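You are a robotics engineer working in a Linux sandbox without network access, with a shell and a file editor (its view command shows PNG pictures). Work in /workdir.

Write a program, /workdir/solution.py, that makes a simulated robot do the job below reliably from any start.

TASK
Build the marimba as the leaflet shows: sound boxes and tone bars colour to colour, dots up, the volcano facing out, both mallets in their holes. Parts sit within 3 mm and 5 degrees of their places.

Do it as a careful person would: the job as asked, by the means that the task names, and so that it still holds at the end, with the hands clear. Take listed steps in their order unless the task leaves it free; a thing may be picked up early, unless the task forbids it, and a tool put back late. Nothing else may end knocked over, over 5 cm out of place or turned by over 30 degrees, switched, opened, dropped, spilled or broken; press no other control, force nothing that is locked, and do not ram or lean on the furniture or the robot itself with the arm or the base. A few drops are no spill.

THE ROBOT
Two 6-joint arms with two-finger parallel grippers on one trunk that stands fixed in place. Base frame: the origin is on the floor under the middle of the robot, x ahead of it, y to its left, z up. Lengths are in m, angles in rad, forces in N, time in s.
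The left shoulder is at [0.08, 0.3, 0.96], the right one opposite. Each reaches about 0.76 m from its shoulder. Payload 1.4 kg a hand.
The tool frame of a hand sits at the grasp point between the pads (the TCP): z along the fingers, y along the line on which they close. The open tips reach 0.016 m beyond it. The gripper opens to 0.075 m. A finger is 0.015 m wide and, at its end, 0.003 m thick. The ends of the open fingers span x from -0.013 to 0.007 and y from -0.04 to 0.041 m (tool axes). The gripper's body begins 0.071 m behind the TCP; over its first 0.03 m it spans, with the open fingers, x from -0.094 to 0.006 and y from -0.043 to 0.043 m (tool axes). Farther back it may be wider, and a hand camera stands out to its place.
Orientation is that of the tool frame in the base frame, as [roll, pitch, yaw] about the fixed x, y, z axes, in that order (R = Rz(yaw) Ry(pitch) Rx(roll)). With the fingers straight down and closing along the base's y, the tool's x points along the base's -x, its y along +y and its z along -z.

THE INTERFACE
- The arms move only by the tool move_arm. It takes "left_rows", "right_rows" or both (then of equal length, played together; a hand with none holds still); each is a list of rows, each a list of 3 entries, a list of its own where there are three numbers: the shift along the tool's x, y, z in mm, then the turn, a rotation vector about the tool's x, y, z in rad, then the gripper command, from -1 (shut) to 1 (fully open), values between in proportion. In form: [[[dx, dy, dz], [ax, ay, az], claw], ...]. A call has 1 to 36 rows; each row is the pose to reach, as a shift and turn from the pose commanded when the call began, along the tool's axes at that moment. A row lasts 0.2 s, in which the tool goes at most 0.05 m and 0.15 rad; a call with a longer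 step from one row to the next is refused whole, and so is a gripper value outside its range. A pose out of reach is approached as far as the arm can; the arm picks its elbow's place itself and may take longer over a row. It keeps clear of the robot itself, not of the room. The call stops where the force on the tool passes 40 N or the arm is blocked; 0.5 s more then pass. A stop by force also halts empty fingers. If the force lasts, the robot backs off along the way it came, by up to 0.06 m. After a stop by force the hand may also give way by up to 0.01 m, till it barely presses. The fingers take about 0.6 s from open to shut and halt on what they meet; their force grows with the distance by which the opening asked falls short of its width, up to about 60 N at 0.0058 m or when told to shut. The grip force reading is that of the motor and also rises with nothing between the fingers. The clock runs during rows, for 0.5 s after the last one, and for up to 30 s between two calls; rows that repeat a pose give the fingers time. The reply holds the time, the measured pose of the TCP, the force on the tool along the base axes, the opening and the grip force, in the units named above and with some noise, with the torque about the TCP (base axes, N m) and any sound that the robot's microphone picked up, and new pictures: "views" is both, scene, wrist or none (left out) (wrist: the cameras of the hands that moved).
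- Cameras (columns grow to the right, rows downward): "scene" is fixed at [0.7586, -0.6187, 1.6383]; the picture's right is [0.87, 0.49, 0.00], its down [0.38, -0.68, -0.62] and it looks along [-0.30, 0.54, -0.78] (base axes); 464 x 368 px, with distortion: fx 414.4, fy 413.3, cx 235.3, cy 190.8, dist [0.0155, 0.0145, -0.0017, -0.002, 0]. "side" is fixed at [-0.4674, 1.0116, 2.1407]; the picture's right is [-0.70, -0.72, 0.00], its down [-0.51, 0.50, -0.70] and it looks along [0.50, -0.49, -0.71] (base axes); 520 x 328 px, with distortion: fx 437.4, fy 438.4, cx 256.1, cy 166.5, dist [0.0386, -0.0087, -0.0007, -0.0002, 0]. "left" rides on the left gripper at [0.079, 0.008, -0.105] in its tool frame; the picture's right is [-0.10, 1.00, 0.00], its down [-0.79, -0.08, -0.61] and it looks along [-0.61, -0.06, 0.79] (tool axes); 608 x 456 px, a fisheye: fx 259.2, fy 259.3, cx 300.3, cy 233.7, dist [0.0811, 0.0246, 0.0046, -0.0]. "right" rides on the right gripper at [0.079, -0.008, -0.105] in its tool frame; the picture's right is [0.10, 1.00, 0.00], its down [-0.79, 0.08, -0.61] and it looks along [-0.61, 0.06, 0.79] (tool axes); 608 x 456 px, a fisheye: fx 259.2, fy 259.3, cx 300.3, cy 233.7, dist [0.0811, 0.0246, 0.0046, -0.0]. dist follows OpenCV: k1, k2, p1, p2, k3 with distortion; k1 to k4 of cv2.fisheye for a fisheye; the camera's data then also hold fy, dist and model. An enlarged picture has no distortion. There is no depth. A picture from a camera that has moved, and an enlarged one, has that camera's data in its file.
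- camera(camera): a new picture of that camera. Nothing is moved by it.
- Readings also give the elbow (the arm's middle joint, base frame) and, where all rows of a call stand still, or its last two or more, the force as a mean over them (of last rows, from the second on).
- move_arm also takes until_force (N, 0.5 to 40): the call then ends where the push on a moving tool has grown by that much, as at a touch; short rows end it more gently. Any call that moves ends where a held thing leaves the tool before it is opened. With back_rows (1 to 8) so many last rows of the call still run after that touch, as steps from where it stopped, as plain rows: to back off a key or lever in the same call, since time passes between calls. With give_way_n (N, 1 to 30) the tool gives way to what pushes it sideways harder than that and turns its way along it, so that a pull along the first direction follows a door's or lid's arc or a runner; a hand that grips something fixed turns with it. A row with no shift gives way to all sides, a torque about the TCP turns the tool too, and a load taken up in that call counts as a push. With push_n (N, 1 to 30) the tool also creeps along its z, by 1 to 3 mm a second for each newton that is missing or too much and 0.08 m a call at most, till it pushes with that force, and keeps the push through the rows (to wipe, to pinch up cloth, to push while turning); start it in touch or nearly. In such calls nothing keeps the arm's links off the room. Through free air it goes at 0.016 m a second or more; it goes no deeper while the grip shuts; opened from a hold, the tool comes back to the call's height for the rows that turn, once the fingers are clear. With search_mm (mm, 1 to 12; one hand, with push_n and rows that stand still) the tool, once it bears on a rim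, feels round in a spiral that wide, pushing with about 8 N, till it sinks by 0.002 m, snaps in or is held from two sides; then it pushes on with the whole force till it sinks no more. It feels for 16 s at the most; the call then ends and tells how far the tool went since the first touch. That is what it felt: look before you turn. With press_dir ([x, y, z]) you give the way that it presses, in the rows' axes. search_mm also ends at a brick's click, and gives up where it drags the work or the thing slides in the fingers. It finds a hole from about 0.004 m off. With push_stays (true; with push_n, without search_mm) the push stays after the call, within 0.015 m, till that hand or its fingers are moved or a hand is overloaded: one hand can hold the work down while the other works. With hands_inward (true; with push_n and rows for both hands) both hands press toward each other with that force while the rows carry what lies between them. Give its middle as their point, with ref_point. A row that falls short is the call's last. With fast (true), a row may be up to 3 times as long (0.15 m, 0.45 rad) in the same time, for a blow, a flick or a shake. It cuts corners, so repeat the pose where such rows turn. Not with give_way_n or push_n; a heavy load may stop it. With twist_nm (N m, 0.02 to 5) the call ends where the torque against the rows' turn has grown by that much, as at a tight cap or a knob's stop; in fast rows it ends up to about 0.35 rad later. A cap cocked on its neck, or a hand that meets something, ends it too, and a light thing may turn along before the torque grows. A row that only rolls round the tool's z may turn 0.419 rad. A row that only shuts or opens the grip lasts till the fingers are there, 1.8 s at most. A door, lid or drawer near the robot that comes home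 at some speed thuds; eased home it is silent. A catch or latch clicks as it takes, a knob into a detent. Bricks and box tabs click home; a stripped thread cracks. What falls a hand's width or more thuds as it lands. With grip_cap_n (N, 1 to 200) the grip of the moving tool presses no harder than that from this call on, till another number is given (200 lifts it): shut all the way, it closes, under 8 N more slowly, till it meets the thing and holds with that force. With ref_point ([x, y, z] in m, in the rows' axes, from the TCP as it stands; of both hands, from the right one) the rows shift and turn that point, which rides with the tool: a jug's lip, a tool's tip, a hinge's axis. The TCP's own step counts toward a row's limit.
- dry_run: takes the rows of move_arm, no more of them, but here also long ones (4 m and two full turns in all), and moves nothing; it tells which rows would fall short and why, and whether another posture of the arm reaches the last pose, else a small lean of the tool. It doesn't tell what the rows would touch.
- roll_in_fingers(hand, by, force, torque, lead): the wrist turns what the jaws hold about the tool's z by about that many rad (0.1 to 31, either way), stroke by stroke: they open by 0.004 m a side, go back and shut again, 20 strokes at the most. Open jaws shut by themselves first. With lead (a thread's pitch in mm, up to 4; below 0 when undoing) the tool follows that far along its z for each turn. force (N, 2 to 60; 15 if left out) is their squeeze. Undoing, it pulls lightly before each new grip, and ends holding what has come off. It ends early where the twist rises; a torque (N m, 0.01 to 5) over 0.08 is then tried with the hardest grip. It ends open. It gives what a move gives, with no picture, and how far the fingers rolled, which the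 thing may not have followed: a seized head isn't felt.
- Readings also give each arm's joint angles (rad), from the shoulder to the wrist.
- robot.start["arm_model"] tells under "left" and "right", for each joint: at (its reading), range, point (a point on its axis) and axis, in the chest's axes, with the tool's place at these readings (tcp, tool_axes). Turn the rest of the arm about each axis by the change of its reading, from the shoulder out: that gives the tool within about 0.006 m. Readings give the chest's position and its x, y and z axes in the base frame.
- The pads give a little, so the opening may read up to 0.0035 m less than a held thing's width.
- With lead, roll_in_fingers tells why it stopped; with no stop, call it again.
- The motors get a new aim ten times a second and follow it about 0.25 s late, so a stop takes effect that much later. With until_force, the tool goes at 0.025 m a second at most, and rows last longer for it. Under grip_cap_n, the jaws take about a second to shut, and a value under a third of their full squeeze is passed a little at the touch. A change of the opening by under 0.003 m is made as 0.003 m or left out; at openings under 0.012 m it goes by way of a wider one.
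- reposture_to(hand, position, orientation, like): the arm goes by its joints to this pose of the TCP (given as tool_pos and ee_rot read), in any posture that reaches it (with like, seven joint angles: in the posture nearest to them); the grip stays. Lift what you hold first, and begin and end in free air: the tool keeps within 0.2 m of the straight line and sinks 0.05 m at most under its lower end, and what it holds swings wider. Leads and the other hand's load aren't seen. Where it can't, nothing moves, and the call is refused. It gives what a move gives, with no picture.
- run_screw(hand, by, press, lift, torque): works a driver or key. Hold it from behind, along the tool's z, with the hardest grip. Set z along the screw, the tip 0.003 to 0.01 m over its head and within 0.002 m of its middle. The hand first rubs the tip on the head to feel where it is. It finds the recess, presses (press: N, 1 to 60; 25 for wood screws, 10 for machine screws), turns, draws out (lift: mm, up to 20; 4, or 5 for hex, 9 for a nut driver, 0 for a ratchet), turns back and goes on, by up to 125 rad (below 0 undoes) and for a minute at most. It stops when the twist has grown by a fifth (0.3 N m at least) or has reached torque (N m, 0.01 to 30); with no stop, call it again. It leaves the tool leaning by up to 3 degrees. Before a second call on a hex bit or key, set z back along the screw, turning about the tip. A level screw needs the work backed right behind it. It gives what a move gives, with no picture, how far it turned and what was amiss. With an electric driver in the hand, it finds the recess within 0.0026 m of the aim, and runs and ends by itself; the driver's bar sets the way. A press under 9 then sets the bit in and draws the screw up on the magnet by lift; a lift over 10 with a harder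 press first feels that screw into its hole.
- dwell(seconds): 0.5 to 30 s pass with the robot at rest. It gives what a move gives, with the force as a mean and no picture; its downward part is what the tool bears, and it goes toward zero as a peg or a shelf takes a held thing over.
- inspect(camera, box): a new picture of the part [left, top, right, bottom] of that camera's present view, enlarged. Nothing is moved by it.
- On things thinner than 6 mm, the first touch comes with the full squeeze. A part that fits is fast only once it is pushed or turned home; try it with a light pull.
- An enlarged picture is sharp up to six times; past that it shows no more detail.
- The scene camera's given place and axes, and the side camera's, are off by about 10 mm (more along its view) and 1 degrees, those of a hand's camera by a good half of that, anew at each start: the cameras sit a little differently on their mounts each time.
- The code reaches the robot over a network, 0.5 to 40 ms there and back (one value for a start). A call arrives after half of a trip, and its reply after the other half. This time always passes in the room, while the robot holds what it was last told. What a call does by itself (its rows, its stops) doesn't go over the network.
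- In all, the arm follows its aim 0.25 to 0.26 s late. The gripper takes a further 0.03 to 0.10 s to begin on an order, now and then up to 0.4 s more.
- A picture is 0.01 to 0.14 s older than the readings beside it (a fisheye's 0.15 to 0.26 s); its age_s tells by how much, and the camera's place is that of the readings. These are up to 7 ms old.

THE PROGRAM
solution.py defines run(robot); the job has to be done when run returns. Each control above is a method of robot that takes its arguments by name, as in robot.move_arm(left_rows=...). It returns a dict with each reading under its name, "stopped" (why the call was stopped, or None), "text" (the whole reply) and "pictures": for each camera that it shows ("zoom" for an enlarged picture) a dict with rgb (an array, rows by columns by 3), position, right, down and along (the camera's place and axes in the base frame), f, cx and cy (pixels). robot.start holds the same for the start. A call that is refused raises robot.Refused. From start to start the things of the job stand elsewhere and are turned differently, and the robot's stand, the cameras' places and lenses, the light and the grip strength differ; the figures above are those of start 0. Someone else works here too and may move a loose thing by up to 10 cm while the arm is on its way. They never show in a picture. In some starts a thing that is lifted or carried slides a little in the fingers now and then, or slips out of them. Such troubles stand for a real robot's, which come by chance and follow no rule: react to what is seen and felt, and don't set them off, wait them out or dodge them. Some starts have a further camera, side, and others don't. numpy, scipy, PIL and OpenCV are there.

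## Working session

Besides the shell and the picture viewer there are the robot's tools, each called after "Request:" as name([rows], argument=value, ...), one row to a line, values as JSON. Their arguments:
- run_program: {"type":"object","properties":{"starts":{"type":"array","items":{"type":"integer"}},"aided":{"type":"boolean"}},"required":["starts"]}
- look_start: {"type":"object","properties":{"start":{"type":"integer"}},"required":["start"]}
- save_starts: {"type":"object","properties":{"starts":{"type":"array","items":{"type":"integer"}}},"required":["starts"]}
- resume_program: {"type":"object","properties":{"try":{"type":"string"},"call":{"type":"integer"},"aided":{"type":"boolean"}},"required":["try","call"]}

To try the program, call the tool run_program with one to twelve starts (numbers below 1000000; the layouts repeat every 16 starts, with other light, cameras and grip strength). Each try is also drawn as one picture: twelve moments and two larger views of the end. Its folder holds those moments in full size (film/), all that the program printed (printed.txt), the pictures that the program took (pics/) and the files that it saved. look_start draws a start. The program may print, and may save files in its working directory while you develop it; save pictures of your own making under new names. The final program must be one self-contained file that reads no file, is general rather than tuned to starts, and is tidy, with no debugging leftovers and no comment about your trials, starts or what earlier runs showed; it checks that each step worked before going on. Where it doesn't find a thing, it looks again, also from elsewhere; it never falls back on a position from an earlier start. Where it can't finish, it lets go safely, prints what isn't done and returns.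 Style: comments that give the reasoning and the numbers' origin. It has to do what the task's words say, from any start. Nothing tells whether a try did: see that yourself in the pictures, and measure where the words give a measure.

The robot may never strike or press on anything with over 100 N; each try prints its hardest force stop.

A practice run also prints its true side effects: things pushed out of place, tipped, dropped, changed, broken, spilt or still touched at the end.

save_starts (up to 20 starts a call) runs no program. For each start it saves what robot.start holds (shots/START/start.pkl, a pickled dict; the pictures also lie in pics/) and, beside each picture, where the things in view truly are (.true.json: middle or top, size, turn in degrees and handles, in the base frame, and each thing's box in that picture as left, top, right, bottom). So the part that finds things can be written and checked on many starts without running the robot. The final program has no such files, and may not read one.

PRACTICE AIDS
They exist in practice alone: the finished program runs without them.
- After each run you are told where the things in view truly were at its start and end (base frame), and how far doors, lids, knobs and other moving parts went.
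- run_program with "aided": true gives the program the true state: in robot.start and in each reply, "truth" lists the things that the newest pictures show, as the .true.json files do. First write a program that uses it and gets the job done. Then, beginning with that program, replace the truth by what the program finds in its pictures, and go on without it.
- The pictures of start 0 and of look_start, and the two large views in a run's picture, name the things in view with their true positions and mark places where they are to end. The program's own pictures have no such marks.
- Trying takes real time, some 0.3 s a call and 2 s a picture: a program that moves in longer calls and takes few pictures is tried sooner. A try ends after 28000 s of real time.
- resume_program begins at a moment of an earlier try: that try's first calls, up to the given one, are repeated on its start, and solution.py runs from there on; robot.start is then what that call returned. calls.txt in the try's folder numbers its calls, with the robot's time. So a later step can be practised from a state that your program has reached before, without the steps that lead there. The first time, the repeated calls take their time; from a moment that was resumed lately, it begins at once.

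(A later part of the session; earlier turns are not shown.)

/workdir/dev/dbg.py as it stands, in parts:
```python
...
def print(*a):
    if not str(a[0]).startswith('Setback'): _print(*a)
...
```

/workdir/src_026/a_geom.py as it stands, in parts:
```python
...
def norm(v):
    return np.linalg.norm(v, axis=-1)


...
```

View /workdir/runs/026_start125/film.png

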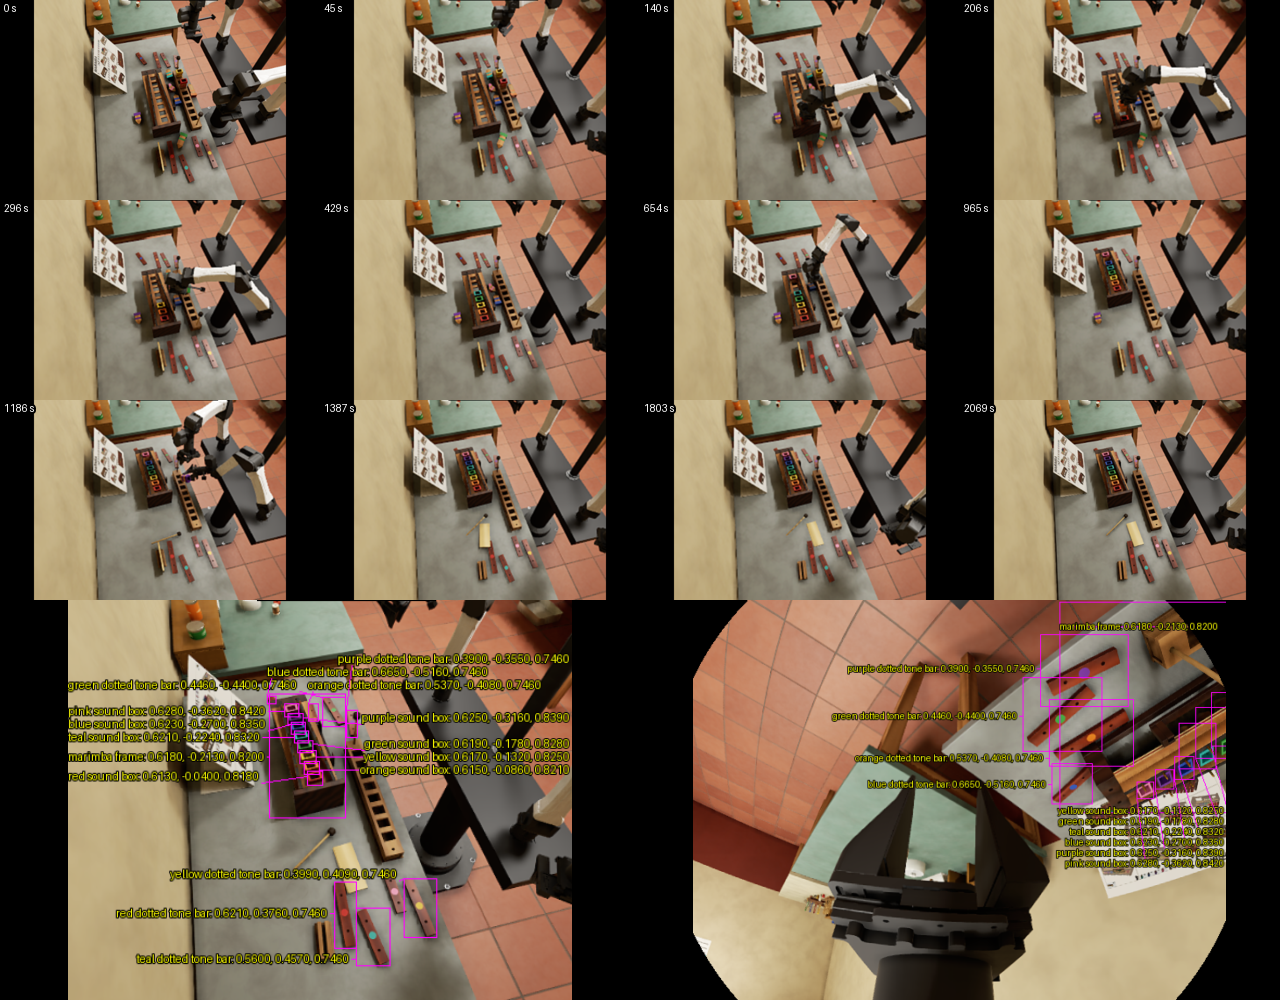

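View /workdir/v/e0.png

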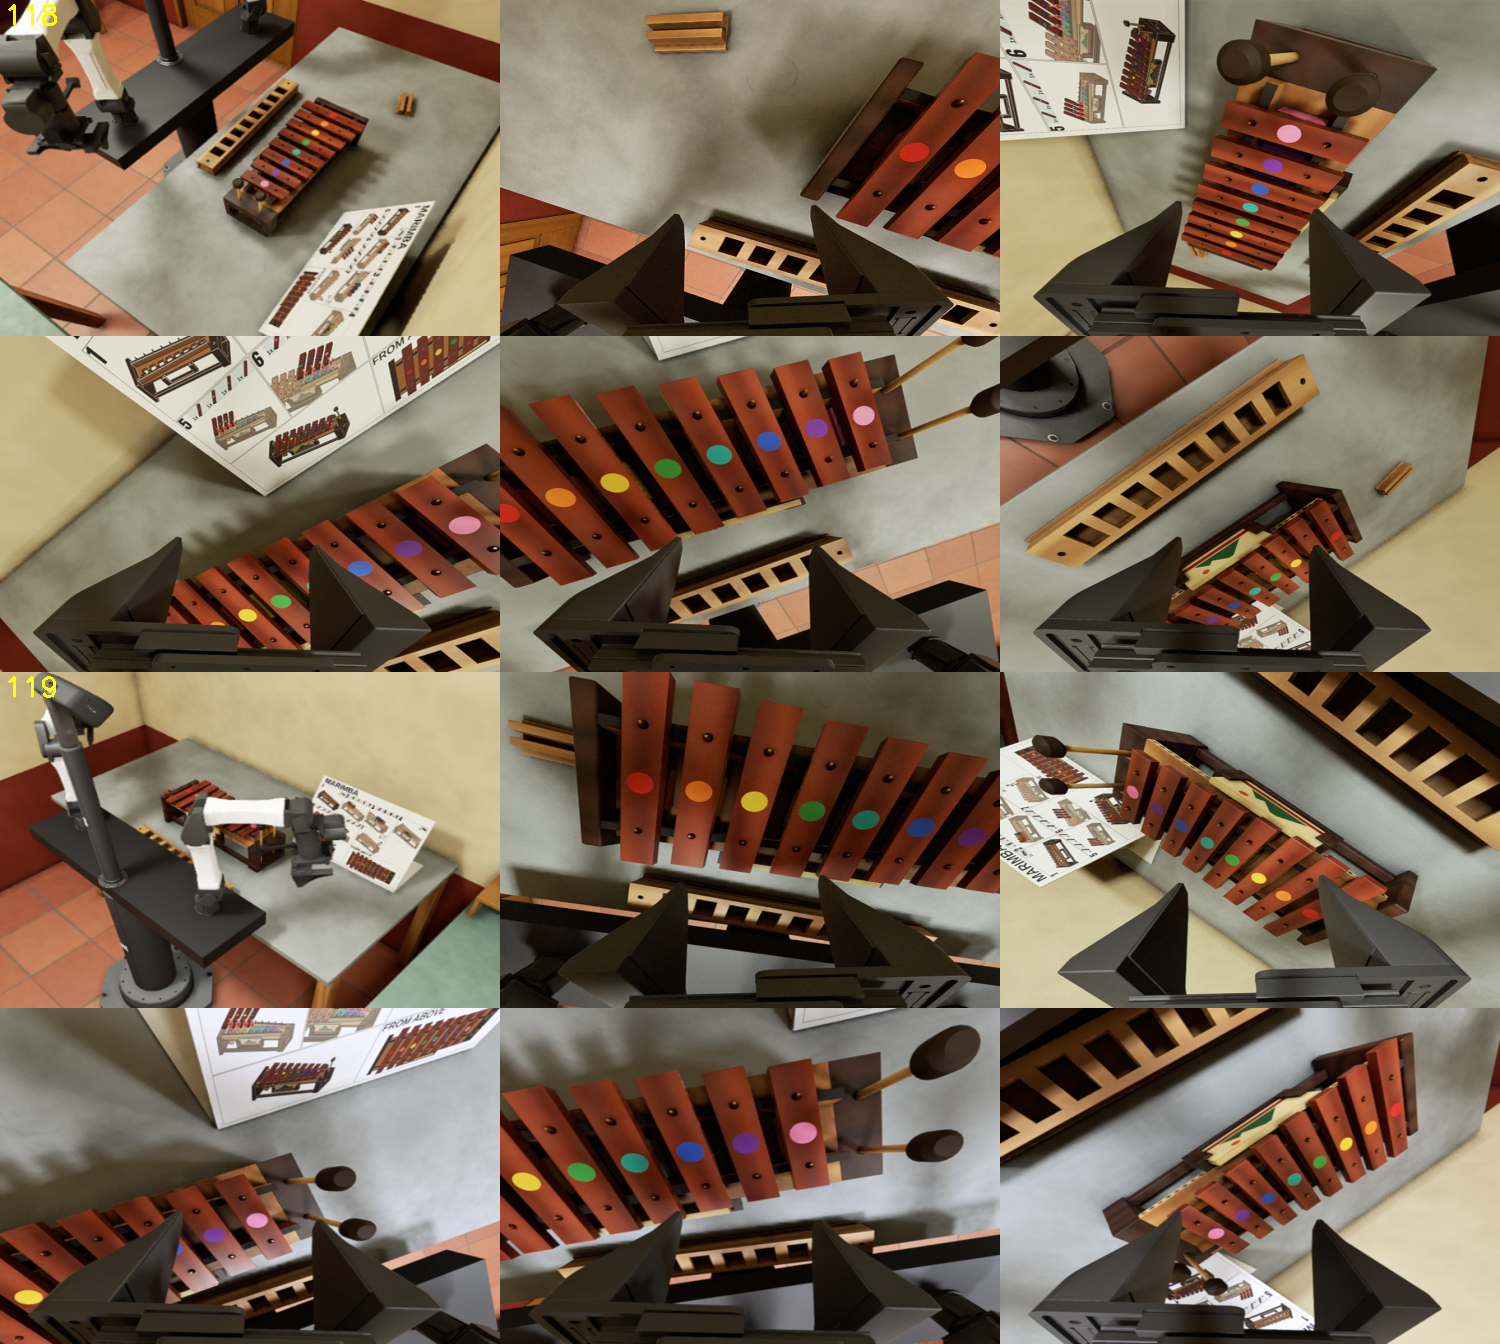

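View /workdir/v/e1.png

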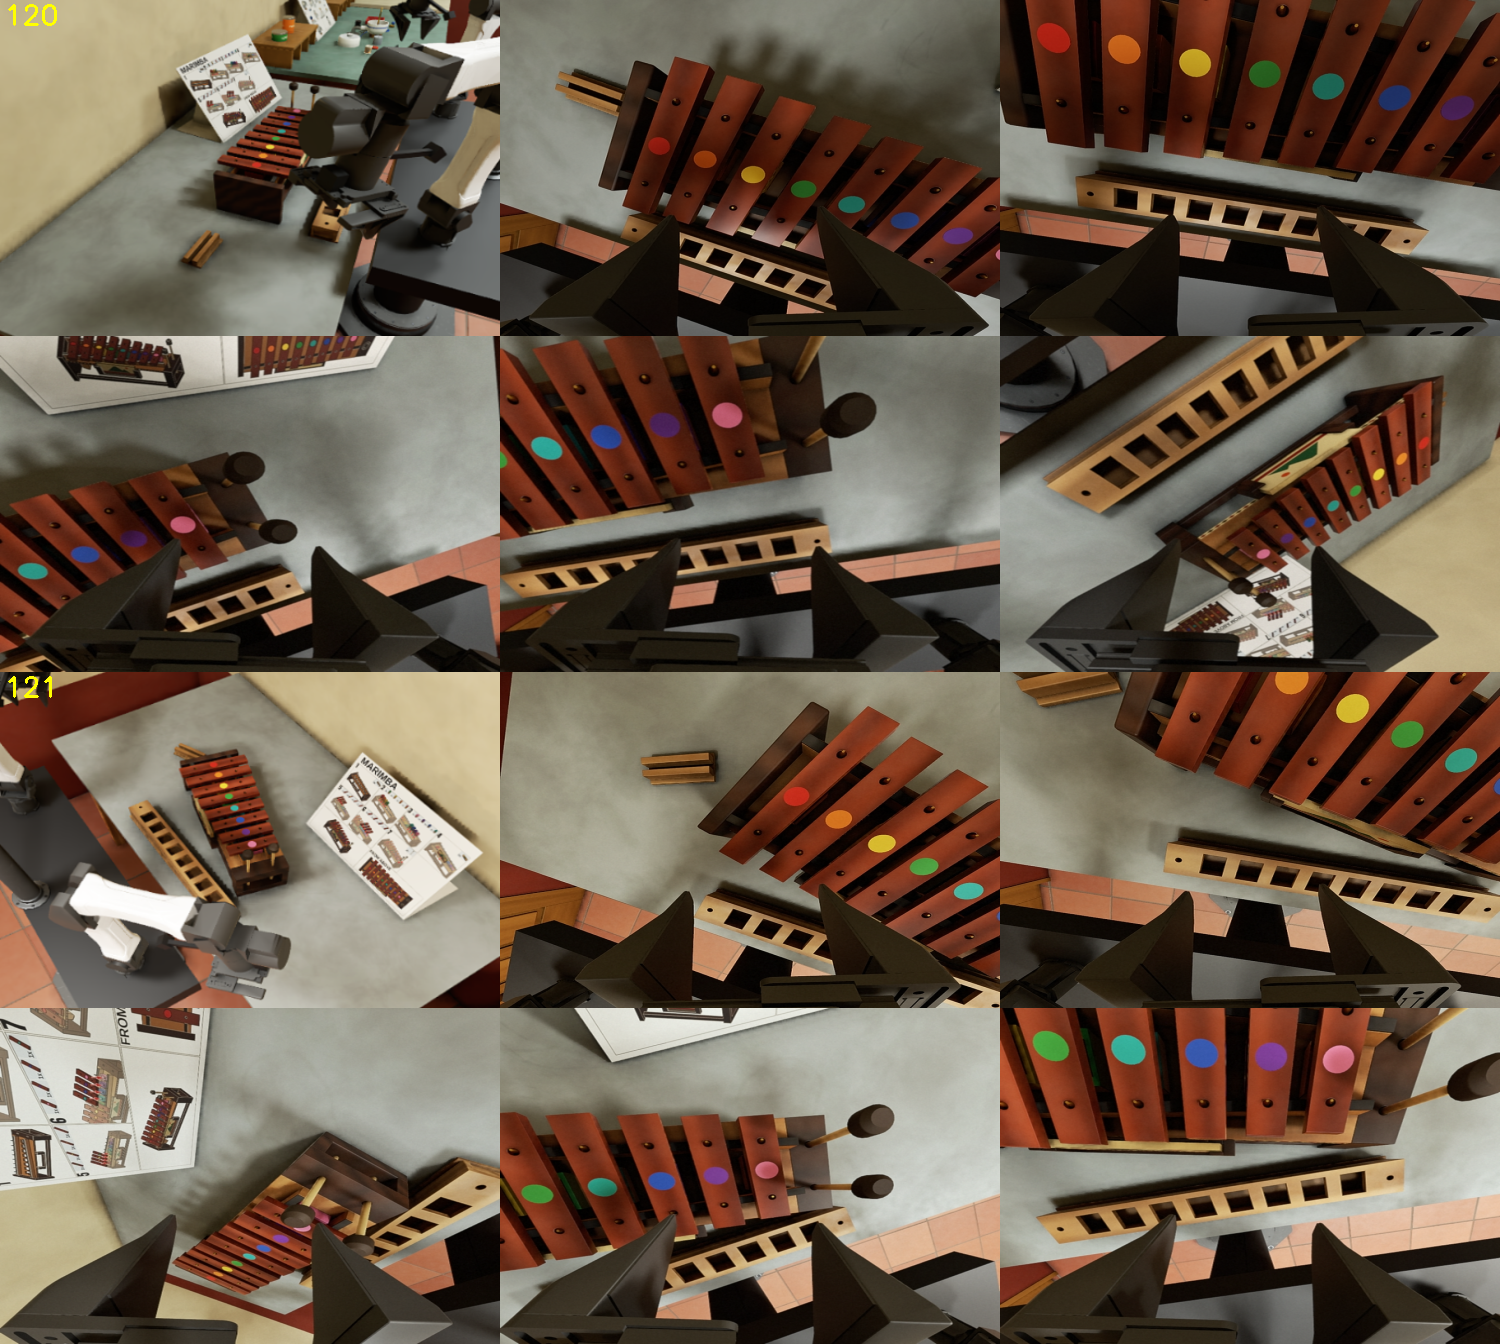

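View /workdir/v/e2.png

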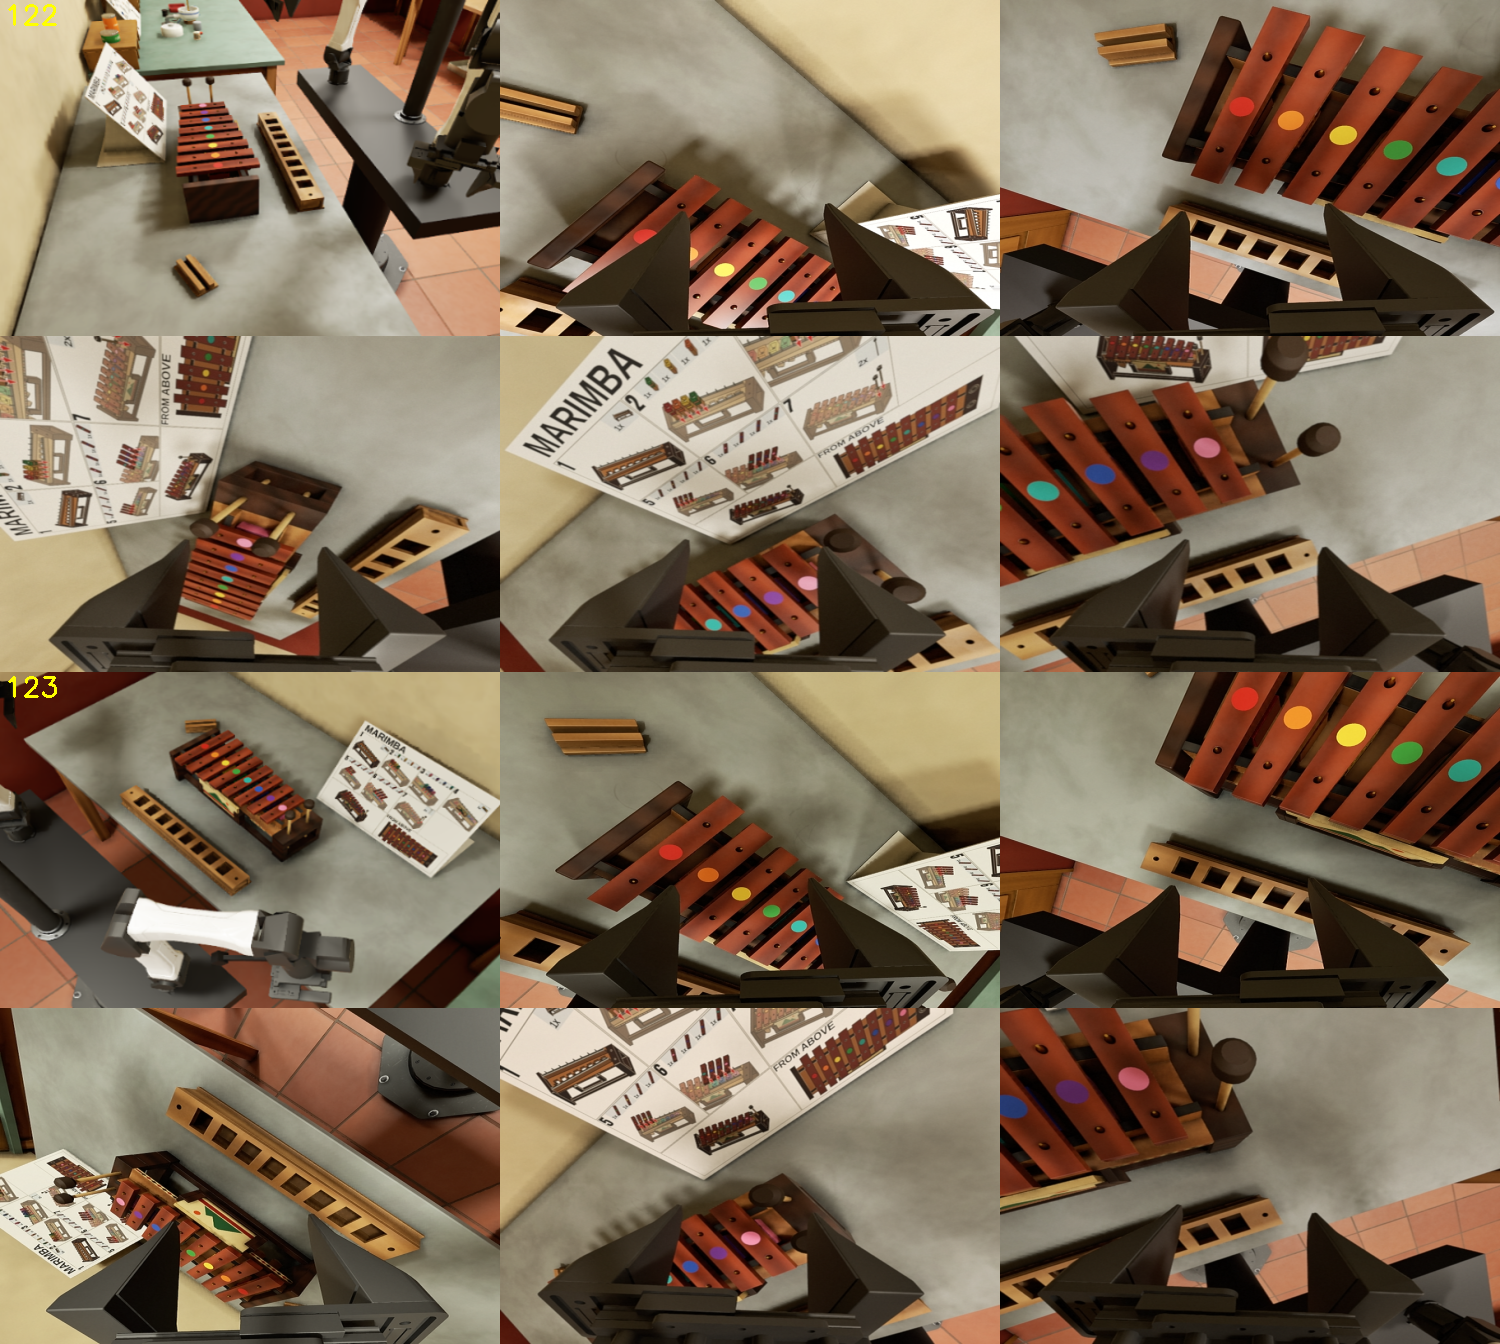

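View /workdir/v/e3.png

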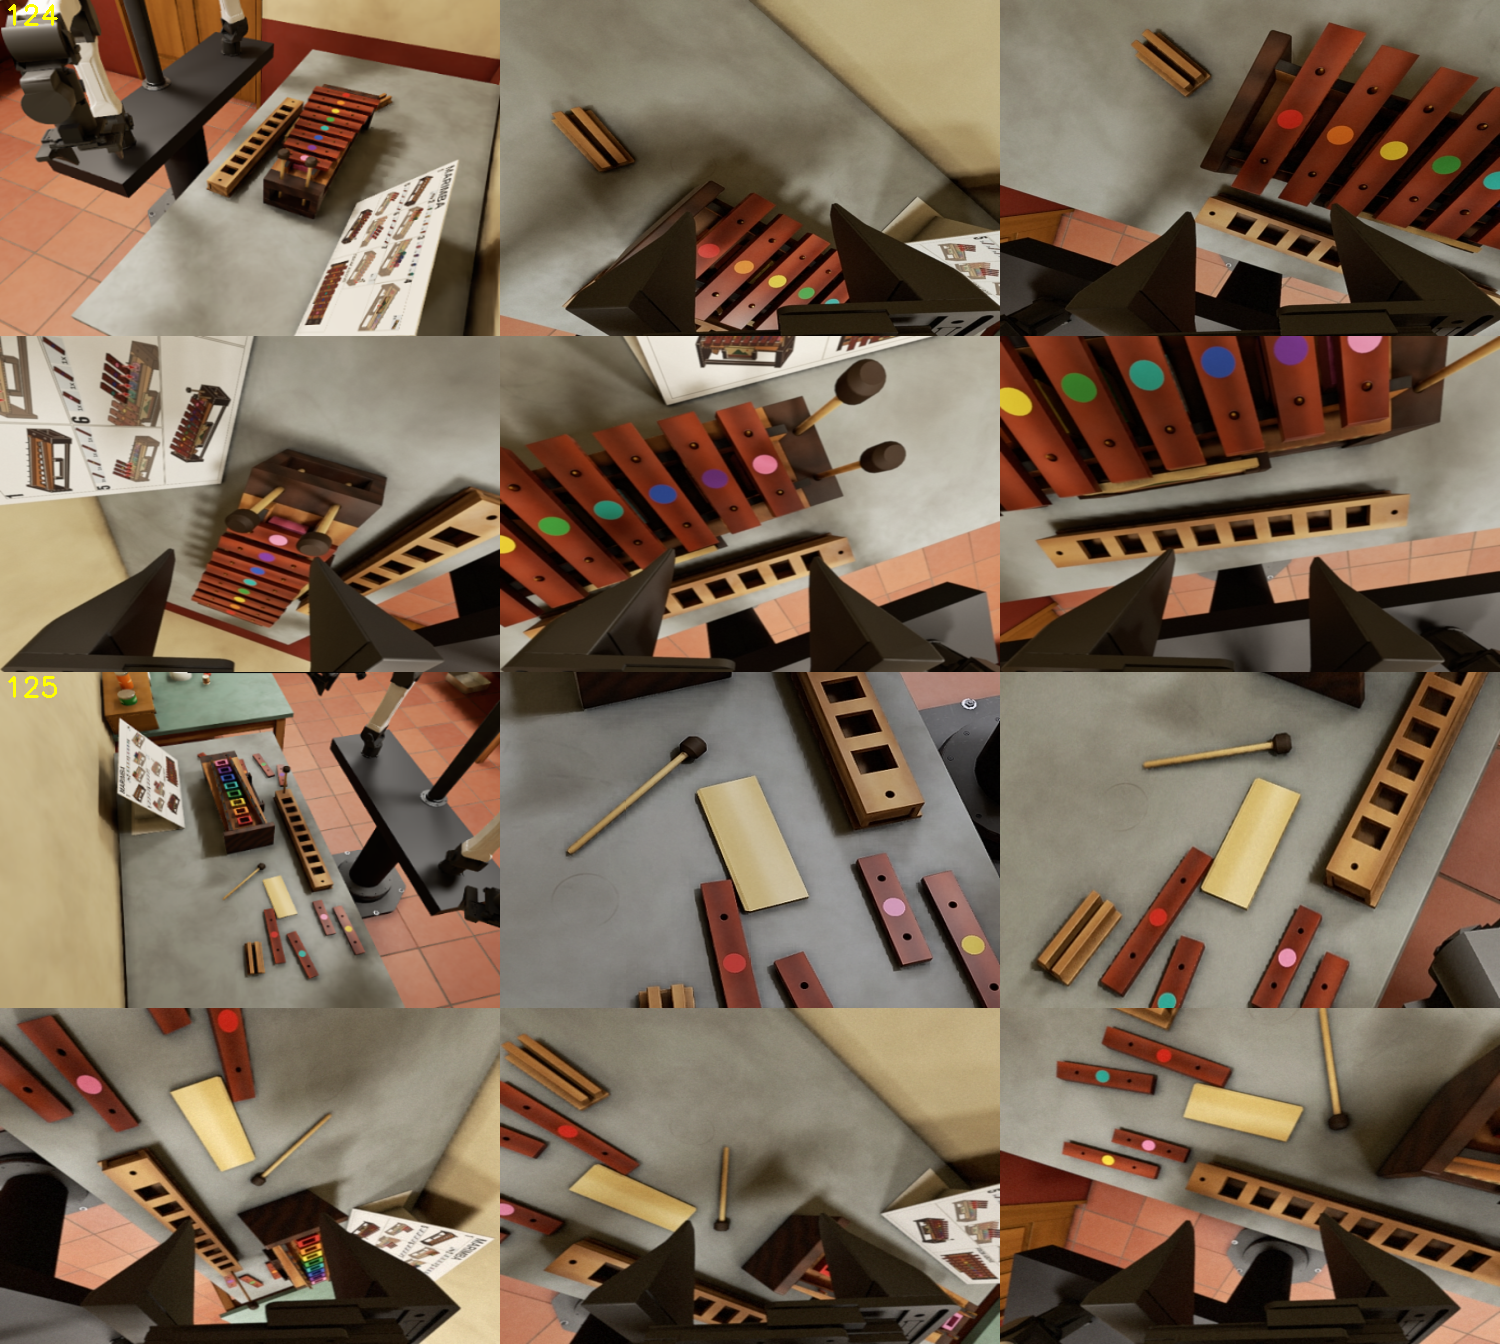

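View /workdir/v/e4.png

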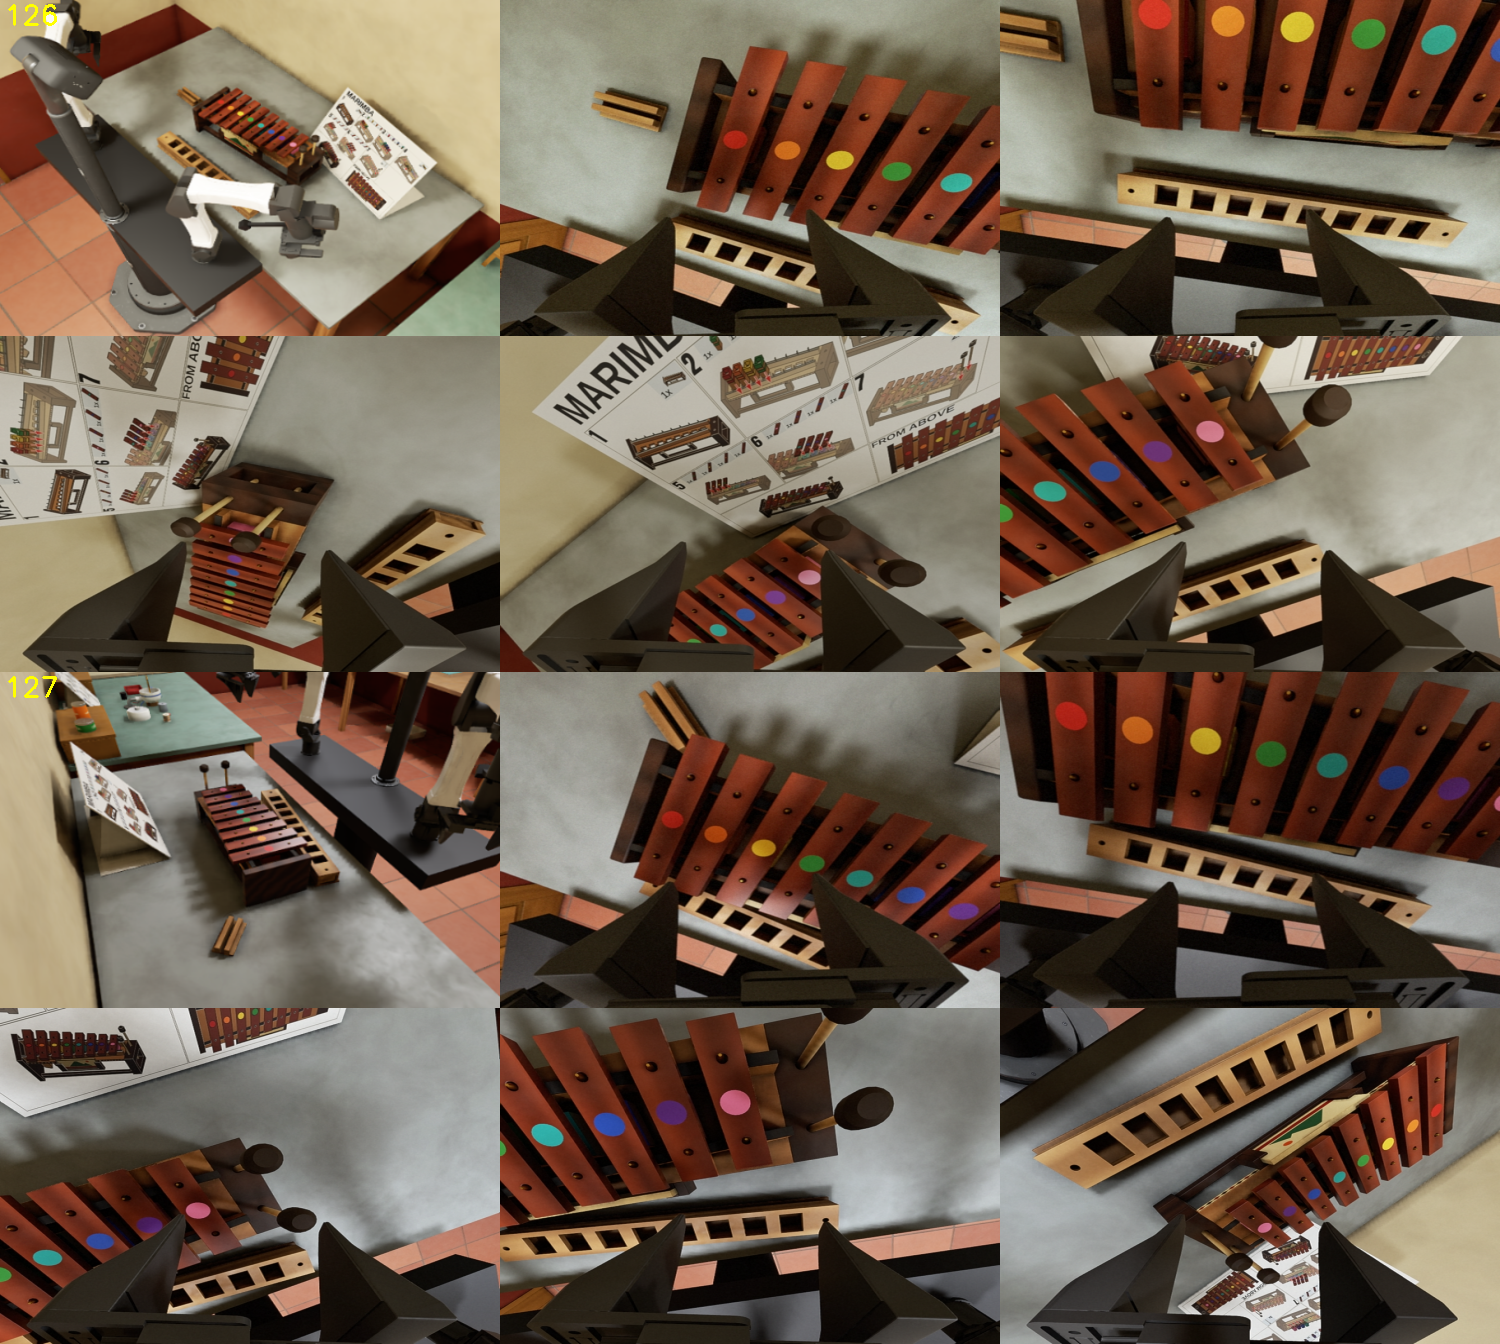

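```bash
cd /workdir && cat > dev/meas26.py <<'EOF'
import numpy as np
R={118:"543 -140 -91 548 32 -90 547 33 89 547 -13 -91 546 -13 89 546 -60 -91 545 -59 -91 546 -105 -91 545 -105 89 545 -151 89 544 -151 89 544 -197 -91 543 -197 -91 543 -243 89 543 -243 -91 543 -289 -91",
119:"418 9 -90 420 181 88 419 180 90 420 135 -90 420 134 90 419 89 -90 419 89 -90 420 42 -90 419 42 90 420 -3 -90 419 -3 90 420 -49 -91 420 -50 -90 420 -95 90 419 -94 90 420 -141 -90",
120:"468 59 -90 471 231 90 469 231 90 469 185 -90 470 186 90 470 140 -90 469 139 -90 470 94 -90 470 92 -90 470 47 -90 469 48 90 470 2 90 469 1 -90 470 -45 -90 470 -44 -90 471 -91 -90",
121:"508 -22 -104 552 144 -104 552 145 75 541 99 -104 541 101 76 529 54 76 529 55 -105 518 10 76 518 12 76 507 -35 -104 507 -34 -104 496 -79 76 495 -80 -104 485 -123 -104 484 -124 -104 473 -167 -104",
122:"536 9 -90 539 181 89 538 181 90 539 135 -90 538 136 -90 538 89 90 538 90 -90 539 43 90 539 43 90 538 -3 -90 537 -2 -90 538 -48 -91 539 -50 90 537 -94 -90 538 -95 90 537 -140 90",
123:"594 41 -93 604 212 -93 604 213 87 602 166 87 601 167 88 600 121 87 599 121 -93 598 75 88 597 75 87 596 29 87 595 29 -93 593 -17 87 592 -17 87 591 -63 -93 591 -63 87 590 -110 88",
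124:"518 -41 -90 521 131 -91 520 132 -90 520 86 90 519 86 90 519 39 90 519 38 89 520 -8 90 521 -7 90 520 -53 -90 520 -53 90 520 -99 90 520 -99 -89 520 -146 -90 520 -146 90 521 -191 -90",
126:"526 4 -83 507 175 -83 507 176 -83 513 130 -83 512 129 -83 518 84 -83 518 85 -83 523 38 -83 523 39 97 529 -8 -83 529 -7 -83 535 -53 -83 534 -53 97 540 -99 -83 540 -99 -83 547 -144 -83",
127:"468 59 -90 470 231 90 470 231 90 470 185 -89 469 186 90 470 139 -90 470 139 90 470 93 90 470 92 90 470 47 90 470 47 -90 470 1 90 470 0 -90 470 -45 -90 470 -46 -91 470 -91 -90"}
for s,t in R.items():
    a=np.array(t.split(),float).reshape(-1,3);f,p=a[0],a[1:];own=np.c_[(np.arange(15)//2-3.5)*46-11.25,np.full(15,2.45)]
    def off(y): c,n=np.cos(np.radians(y)),np.sin(np.radians(y));return np.linalg.norm(own@[[c,n],[-n,c]]+f[:2]-p[:,:2],axis=1)
    print(s,'worst mm: at the rounded turn %.1f, turn refined within its rounding %.1f; worst deg %.0f'%(off(f[2]).max(),min((off(f[2]+d) for d in np.linspace(-.5,.5,21)),key=lambda e:(e**2).sum()).max(),np.abs((p[:,2]-f[2]+90)%180-90).max()))
EOF
python dev/meas26.py; for s in 118 119 120 121 122 123 124 125 126 127; do echo $s $(grep -ciE 'stop|block|thud' runs/026_start$s/calls.txt); done; head -3 runs/026_start125/calls.txt | cut -c1-250; ls runs/026_start125/pics | wc -l
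```

```text
118 worst mm: at the rounded turn 2.0, turn refined within its rounding 1.9; worst deg 1
119 worst mm: at the rounded turn 1.9, turn refined within its rounding 1.9; worst deg 2
120 worst mm: at the rounded turn 1.6, turn refined within its rounding 1.7; worst deg 0
121 worst mm: at the rounded turn 2.0, turn refined within its rounding 1.9; worst deg 1
122 worst mm: at the rounded turn 1.6, turn refined within its rounding 1.6; worst deg 1
123 worst mm: at the rounded turn 2.1, turn refined within its rounding 1.9; worst deg 1
124 worst mm: at the rounded turn 1.9, turn refined within its rounding 1.8; worst deg 1
126 worst mm: at the rounded turn 1.5, turn refined within its rounding 1.5; worst deg 0
127 worst mm: at the rounded turn 1.6, turn refined within its rounding 1.4; worst deg 1
118 0
119 0
120 0
121 0
122 0
123 0
124 0
125 0
126 0
127 0
1 3.2 s move_arm
2 6.5 s move_arm
3 6.6 s inspect
870
```

```bash
cd /workdir && cat dev/lasts.py dev/mont.py; for s in 121 122 124; do ls runs/026_start$s/pics/*.png | tail -22 | xargs -n1 basename | tr '\n' ' '; echo; ls runs/026_start$s/film | tr '\n' ' '; echo; done; awk '$2>=1150 && $2<=1400' runs/026_start125/calls.txt | awk '{printf "%s:%s:%s ", $1,$2,substr($4,1,4)}'; echo; ls runs/026_start125/pics/*.png | xargs -n1 basename | tail -200 | tr '\n' ' '; head -c 700 $(ls runs/026_start125/pics/*.json | tail -1)
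```

```text
"per run: last film frame + the last hand pictures; two runs to a sheet"
import cv2,glob,sys,os,numpy as np
def row(d):
    fs=sorted(glob.glob(d+'/pics/*_zoom.png'),key=lambda f:int(os.path.basename(f).split('_')[0]))[-5:]
    im=cv2.imread(sorted(glob.glob(d+'/film/*.png'))[-1]);h,w=im.shape[:2]
    ims=[cv2.resize(im[:,(w-504)//2:(w+504)//2],(500,336))]+[cv2.resize(cv2.imread(f),(500,336),interpolation=cv2.INTER_AREA) for f in fs]
    cv2.putText(ims[0],d.split('start')[1],(4,24),0,.9,(0,255,255),2)
    return np.vstack([np.hstack(ims[:3]),np.hstack(ims[3:])])
D=sys.argv[1:]
for k in range(0,len(D),2): cv2.imwrite(f'/workdir/v/e{k//2}.png',np.vstack([row(d) for d in D[k:k+2]]))
import sys, cv2, numpy as np
def mont(files, out, cols=2, scale=1.0):
    ims=[cv2.imread(f) if isinstance(f,str) else f for f in files]
    ims=[cv2.resize(i,None,fx=scale,fy=scale,interpolation=cv2.INTER_CUBIC if scale>1 else cv2.INTER_AREA) for i in ims if i is not None]
    h=max(i.shape[0] for i in ims); w=max(i.shape[1] for i in ims)
    rows=(len(ims)+cols-1)//cols
    M=np.zeros((rows*h,cols*w,3),np.uint8)
    for k,i in enumerate(ims):
        M[(k//cols)*h:(k//cols)*h+i.shape[0],(k%cols)*w:(k%cols)*w+i.shape[1]]=i
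    cv2.imwrite(out,M)
if __name__=='__main__':
    mont(sys.argv[4:],sys.argv[1],int(sys.argv[2]),float(sys.argv[3]))
941_zoom.png 943_zoom.png 950_zoom.png 952_zoom.png 954_zoom.png 955_zoom.png 956_zoom.png 960_zoom.png 961_zoom.png 962_zoom.png 967_zoom.png 968_zoom.png 969_zoom.png 972_zoom.png 973_zoom.png 974_zoom.png 977_zoom.png 979_zoom.png 986_zoom.png 988_zoom.png 990_zoom.png 992_zoom.png 
00_0s.png 01_44s.png 02_128s.png 03_192s.png 04_271s.png 05_388s.png 06_543s.png 07_777s.png 08_1072s.png 09_1259s.png 10_1470s.png 11_1671s.png 
920_zoom.png 928_zoom.png 930_zoom.png 932_zoom.png 933_zoom.png 934_zoom.png 938_zoom.png 939_zoom.png 940_zoom.png 944_zoom.png 945_zoom.png 946_zoom.png 951_zoom.png 952_zoom.png 955_zoom.png 956_zoom.png 959_zoom.png 961_zoom.png 963_zoom.png 968_zoom.png 970_zoom.png 972_zoom.png 
00_0s.png 01_45s.png 02_108s.png 03_163s.png 04_238s.png 05_351s.png 06_435s.png 07_607s.png 08_846s.png 09_1098s.png 10_1218s.png 11_1374s.png 
944_zoom.png 945_zoom.png 948_zoom.png 949_zoom.png 951_zoom.png 953_zoom.png 960_zoom.png 962_zoom.png 964_zoom.png 965_zoom.png 966_zoom.png 972_zoom.png 973_zoom.png 976_zoom.png 977_zoom.png 978_zoom.png 981_zoom.png 984_zoom.png 986_zoom.png 990_zoom.png 992_zoom.png 994_zoom.png 
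00_0s.png 01_47s.png 02_124s.png 03_165s.png 04_235s.png 05_354s.png 06_490s.png 07_675s.png 08_929s.png 09_1086s.png 10_1271s.png 11_1451s.png 
707:1151.7:move 708:1151.7:insp 709:1154.3:move 710:1154.3:insp 711:1161.2:move 712:1161.2:insp 713:1163.7:move 714:1163.8:insp 715:1165.1:move 716:1166.6:move 717:1167.8:move 718:1169.2:move 719:1171.2:move 720:1171.2:insp 721:1178.4:move 722:1178.4:insp 723:1186.4:move 724:1188.4:move 725:1188.4:insp 726:1190.7:move 727:1190.8:insp 728:1192.5:move 729:1193.7:move 730:1194.9:move 731:1195.8:move 732:1196.8:move 733:1198.9:move 734:1208.9:move 735:1211.4:move 736:1211.5:insp 737:1218.5:move 738:1218.5:insp 739:1220.2:move 740:1220.3:insp 741:1220.3:insp 742:1220.4:insp 743:1222.1:move 744:1223.2:move 745:1224.4:move 746:1225.7:move 747:1227.5:move 748:1229.2:move 749:1229.2:insp 750:1229.3:insp 751:1229.3:insp 752:1231.2:move 753:1233.3:move 754:1233.4:insp 755:1233.4:insp 756:1233.5:insp 757:1243.8:move 758:1250.2:move 759:1250.2:insp 760:1250.3:insp 761:1250.3:insp 762:1252.5:move 763:1254.1:move 764:1255.4:move 765:1256.8:move 766:1258.1:move 767:1259.4:move 768:1260.8:move 769:1262.3:move 770:1263.7:move 771:1265.0:move 772:1266.4:move 773:1267.7:move 774:1270.1:move 775:1270.8:repo 776:1270.9:insp 777:1270.9:insp 778:1271.0:insp 779:1271.2:insp 780:1271.3:insp 781:1271.3:insp 782:1281.5:move 783:1281.6:insp 784:1281.6:insp 785:1281.7:insp 786:1283.7:move 787:1285.0:move 788:1286.4:move 789:1287.7:move 790:1289.0:move 791:1290.4:move 792:1291.7:move 793:1293.1:move 794:1294.4:move 795:1295.8:move 796:1297.1:move 797:1298.5:move 798:1299.8:move 799:1302.0:move 800:1302.7:repo 801:1302.8:insp 802:1302.8:insp 803:1302.9:insp 804:1303.2:insp 805:1303.3:insp 806:1303.3:insp 807:1311.4:move 808:1311.4:insp 809:1311.5:insp 810:1313.6:move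 811:1315.0:move 812:1316.3:move 813:1317.8:move 814:1319.2:move 815:1320.5:move 816:1321.9:move 817:1323.2:move 818:1324.6:move 819:1325.9:move 820:1327.3:move 821:1328.6:move 822:1330.0:move 823:1332.1:move 824:1332.9:repo 825:1332.9:insp 826:1333.0:insp 827:1333.3:insp 828:1333.4:insp 829:1338.8:move 830:1338.8:insp 831:1338.9:insp 832:1345.7:move 833:1345.7:insp 834:1348.5:move 835:1348.5:insp 836:1351.0:move 837:1351.0:insp 838:1360.3:move 839:1360.3:insp 840:1360.4:insp 841:1360.5:insp 842:1362.8:move 843:1364.4:move 844:1365.9:move 845:1367.3:move 846:1368.6:move 847:1370.0:move 848:1371.3:move 849:1372.7:move 850:1374.0:move 851:1375.3:move 852:1376.7:move 853:1378.0:move 854:1380.2:move 855:1381.0:repo 856:1381.0:insp 857:1381.0:insp 858:1381.1:insp 859:1381.6:insp 860:1381.6:insp 861:1381.7:insp 862:1387.5:move 863:1387.5:insp 864:1387.5:insp 865:1387.6:insp 866:1387.7:insp 867:1392.8:move 868:1392.9:insp 869:1395.3:move 870:1395.4:insp 871:1397.9:move 872:1398.0:insp 
498_zoom.png 501_zoom.png 502_zoom.png 503_zoom.png 506_zoom.png 507_zoom.png 508_zoom.png 526_zoom.png 527_zoom.png 528_zoom.png 529_zoom.png 530_zoom.png 531_zoom.png 534_zoom.png 535_zoom.png 536_zoom.png 550_zoom.png 551_zoom.png 552_zoom.png 553_zoom.png 554_zoom.png 555_zoom.png 558_zoom.png 559_zoom.png 561_zoom.png 565_zoom.png 567_zoom.png 570_zoom.png 571_zoom.png 572_zoom.png 586_zoom.png 587_zoom.png 588_zoom.png 589_zoom.png 590_zoom.png 591_zoom.png 593_zoom.png 594_zoom.png 596_zoom.png 599_zoom.png 601_zoom.png 605_zoom.png 612_zoom.png 614_zoom.png 615_zoom.png 616_zoom.png 629_zoom.png 630_zoom.png 631_zoom.png 632_zoom.png 633_zoom.png 634_zoom.png 636_zoom.png 637_zoom.png 638_zoom.png 656_zoom.png 657_zoom.png 658_zoom.png 659_zoom.png 660_zoom.png 661_zoom.png 663_zoom.png 664_zoom.png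 672_zoom.png 673_zoom.png 674_zoom.png 675_zoom.png 677_zoom.png 679_zoom.png 680_zoom.png 681_zoom.png 685_zoom.png 686_zoom.png 687_zoom.png 693_zoom.png 694_zoom.png 695_zoom.png 698_zoom.png 699_zoom.png 700_zoom.png 704_zoom.png 705_zoom.png 706_zoom.png 709_zoom.png 710_zoom.png 711_zoom.png 714_zoom.png 715_zoom.png 716_zoom.png 718_zoom.png 719_zoom.png 721_zoom.png 723_zoom.png 725_zoom.png 727_zoom.png 728_zoom.png 729_zoom.png 744_zoom.png 745_zoom.png 746_zoom.png 747_zoom.png 748_zoom.png 749_zoom.png 752_zoom.png 753_zoom.png 755_zoom.png 757_zoom.png 759_zoom.png 761_zoom.png 763_zoom.png 769_zoom.png 771_zoom.png 775_zoom.png 777_zoom.png 786_zoom.png 788_zoom.png 790_zoom.png 791_zoom.png 792_zoom.png 799_zoom.png 800_zoom.png 801_zoom.png 804_zoom.png 805_zoom.png 806_zoom.png 810_zoom.png 811_zoom.png 812_zoom.png 827_zoom.png 828_zoom.png 829_zoom.png 830_zoom.png 831_zoom.png 832_zoom.png 834_zoom.png 835_zoom.png 836_zoom.png 852_zoom.png 853_zoom.png 854_zoom.png 855_zoom.png 856_zoom.png 857_zoom.png 859_zoom.png 860_zoom.png 877_zoom.png 878_zoom.png 879_zoom.png 880_zoom.png 882_zoom.png 883_zoom.png 885_zoom.png 887_zoom.png 889_zoom.png 891_zoom.png 892_zoom.png 893_zoom.png 908_zoom.png 909_zoom.png 910_zoom.png 911_zoom.png 912_zoom.png 913_zoom.png 916_zoom.png 917_zoom.png 918_zoom.png 919_zoom.png 921_zoom.png 923_zoom.png 925_zoom.png 927_zoom.png 929_zoom.png 931_zoom.png 932_zoom.png 933_zoom.png 946_zoom.png 947_zoom.png 948_zoom.png 949_zoom.png 950_zoom.png 951_zoom.png 954_zoom.png 966_zoom.png 967_zoom.png 968_zoom.png 971_zoom.png 972_zoom.png 974_zoom.png 976_zoom.png 978_zoom.png 981_zoom.png 982_zoom.png 984_zoom.png 986_zoom.png 988_zoom.png 992_zoom.png 993_zoom.png 995_zoom.png 997_zoom.png 999_zoom.png {"position": [0.4739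, 0.1052, 1.138], "right": [0.3909, -0.8955, -0.2129], "down": [-0.8521, -0.4394, 0.2841], "along": [-0.348, 0.0703, -0.9348], "f": 310.6, "cx": 304.4, "cy": 408.3, "age_s": 0.156}
```

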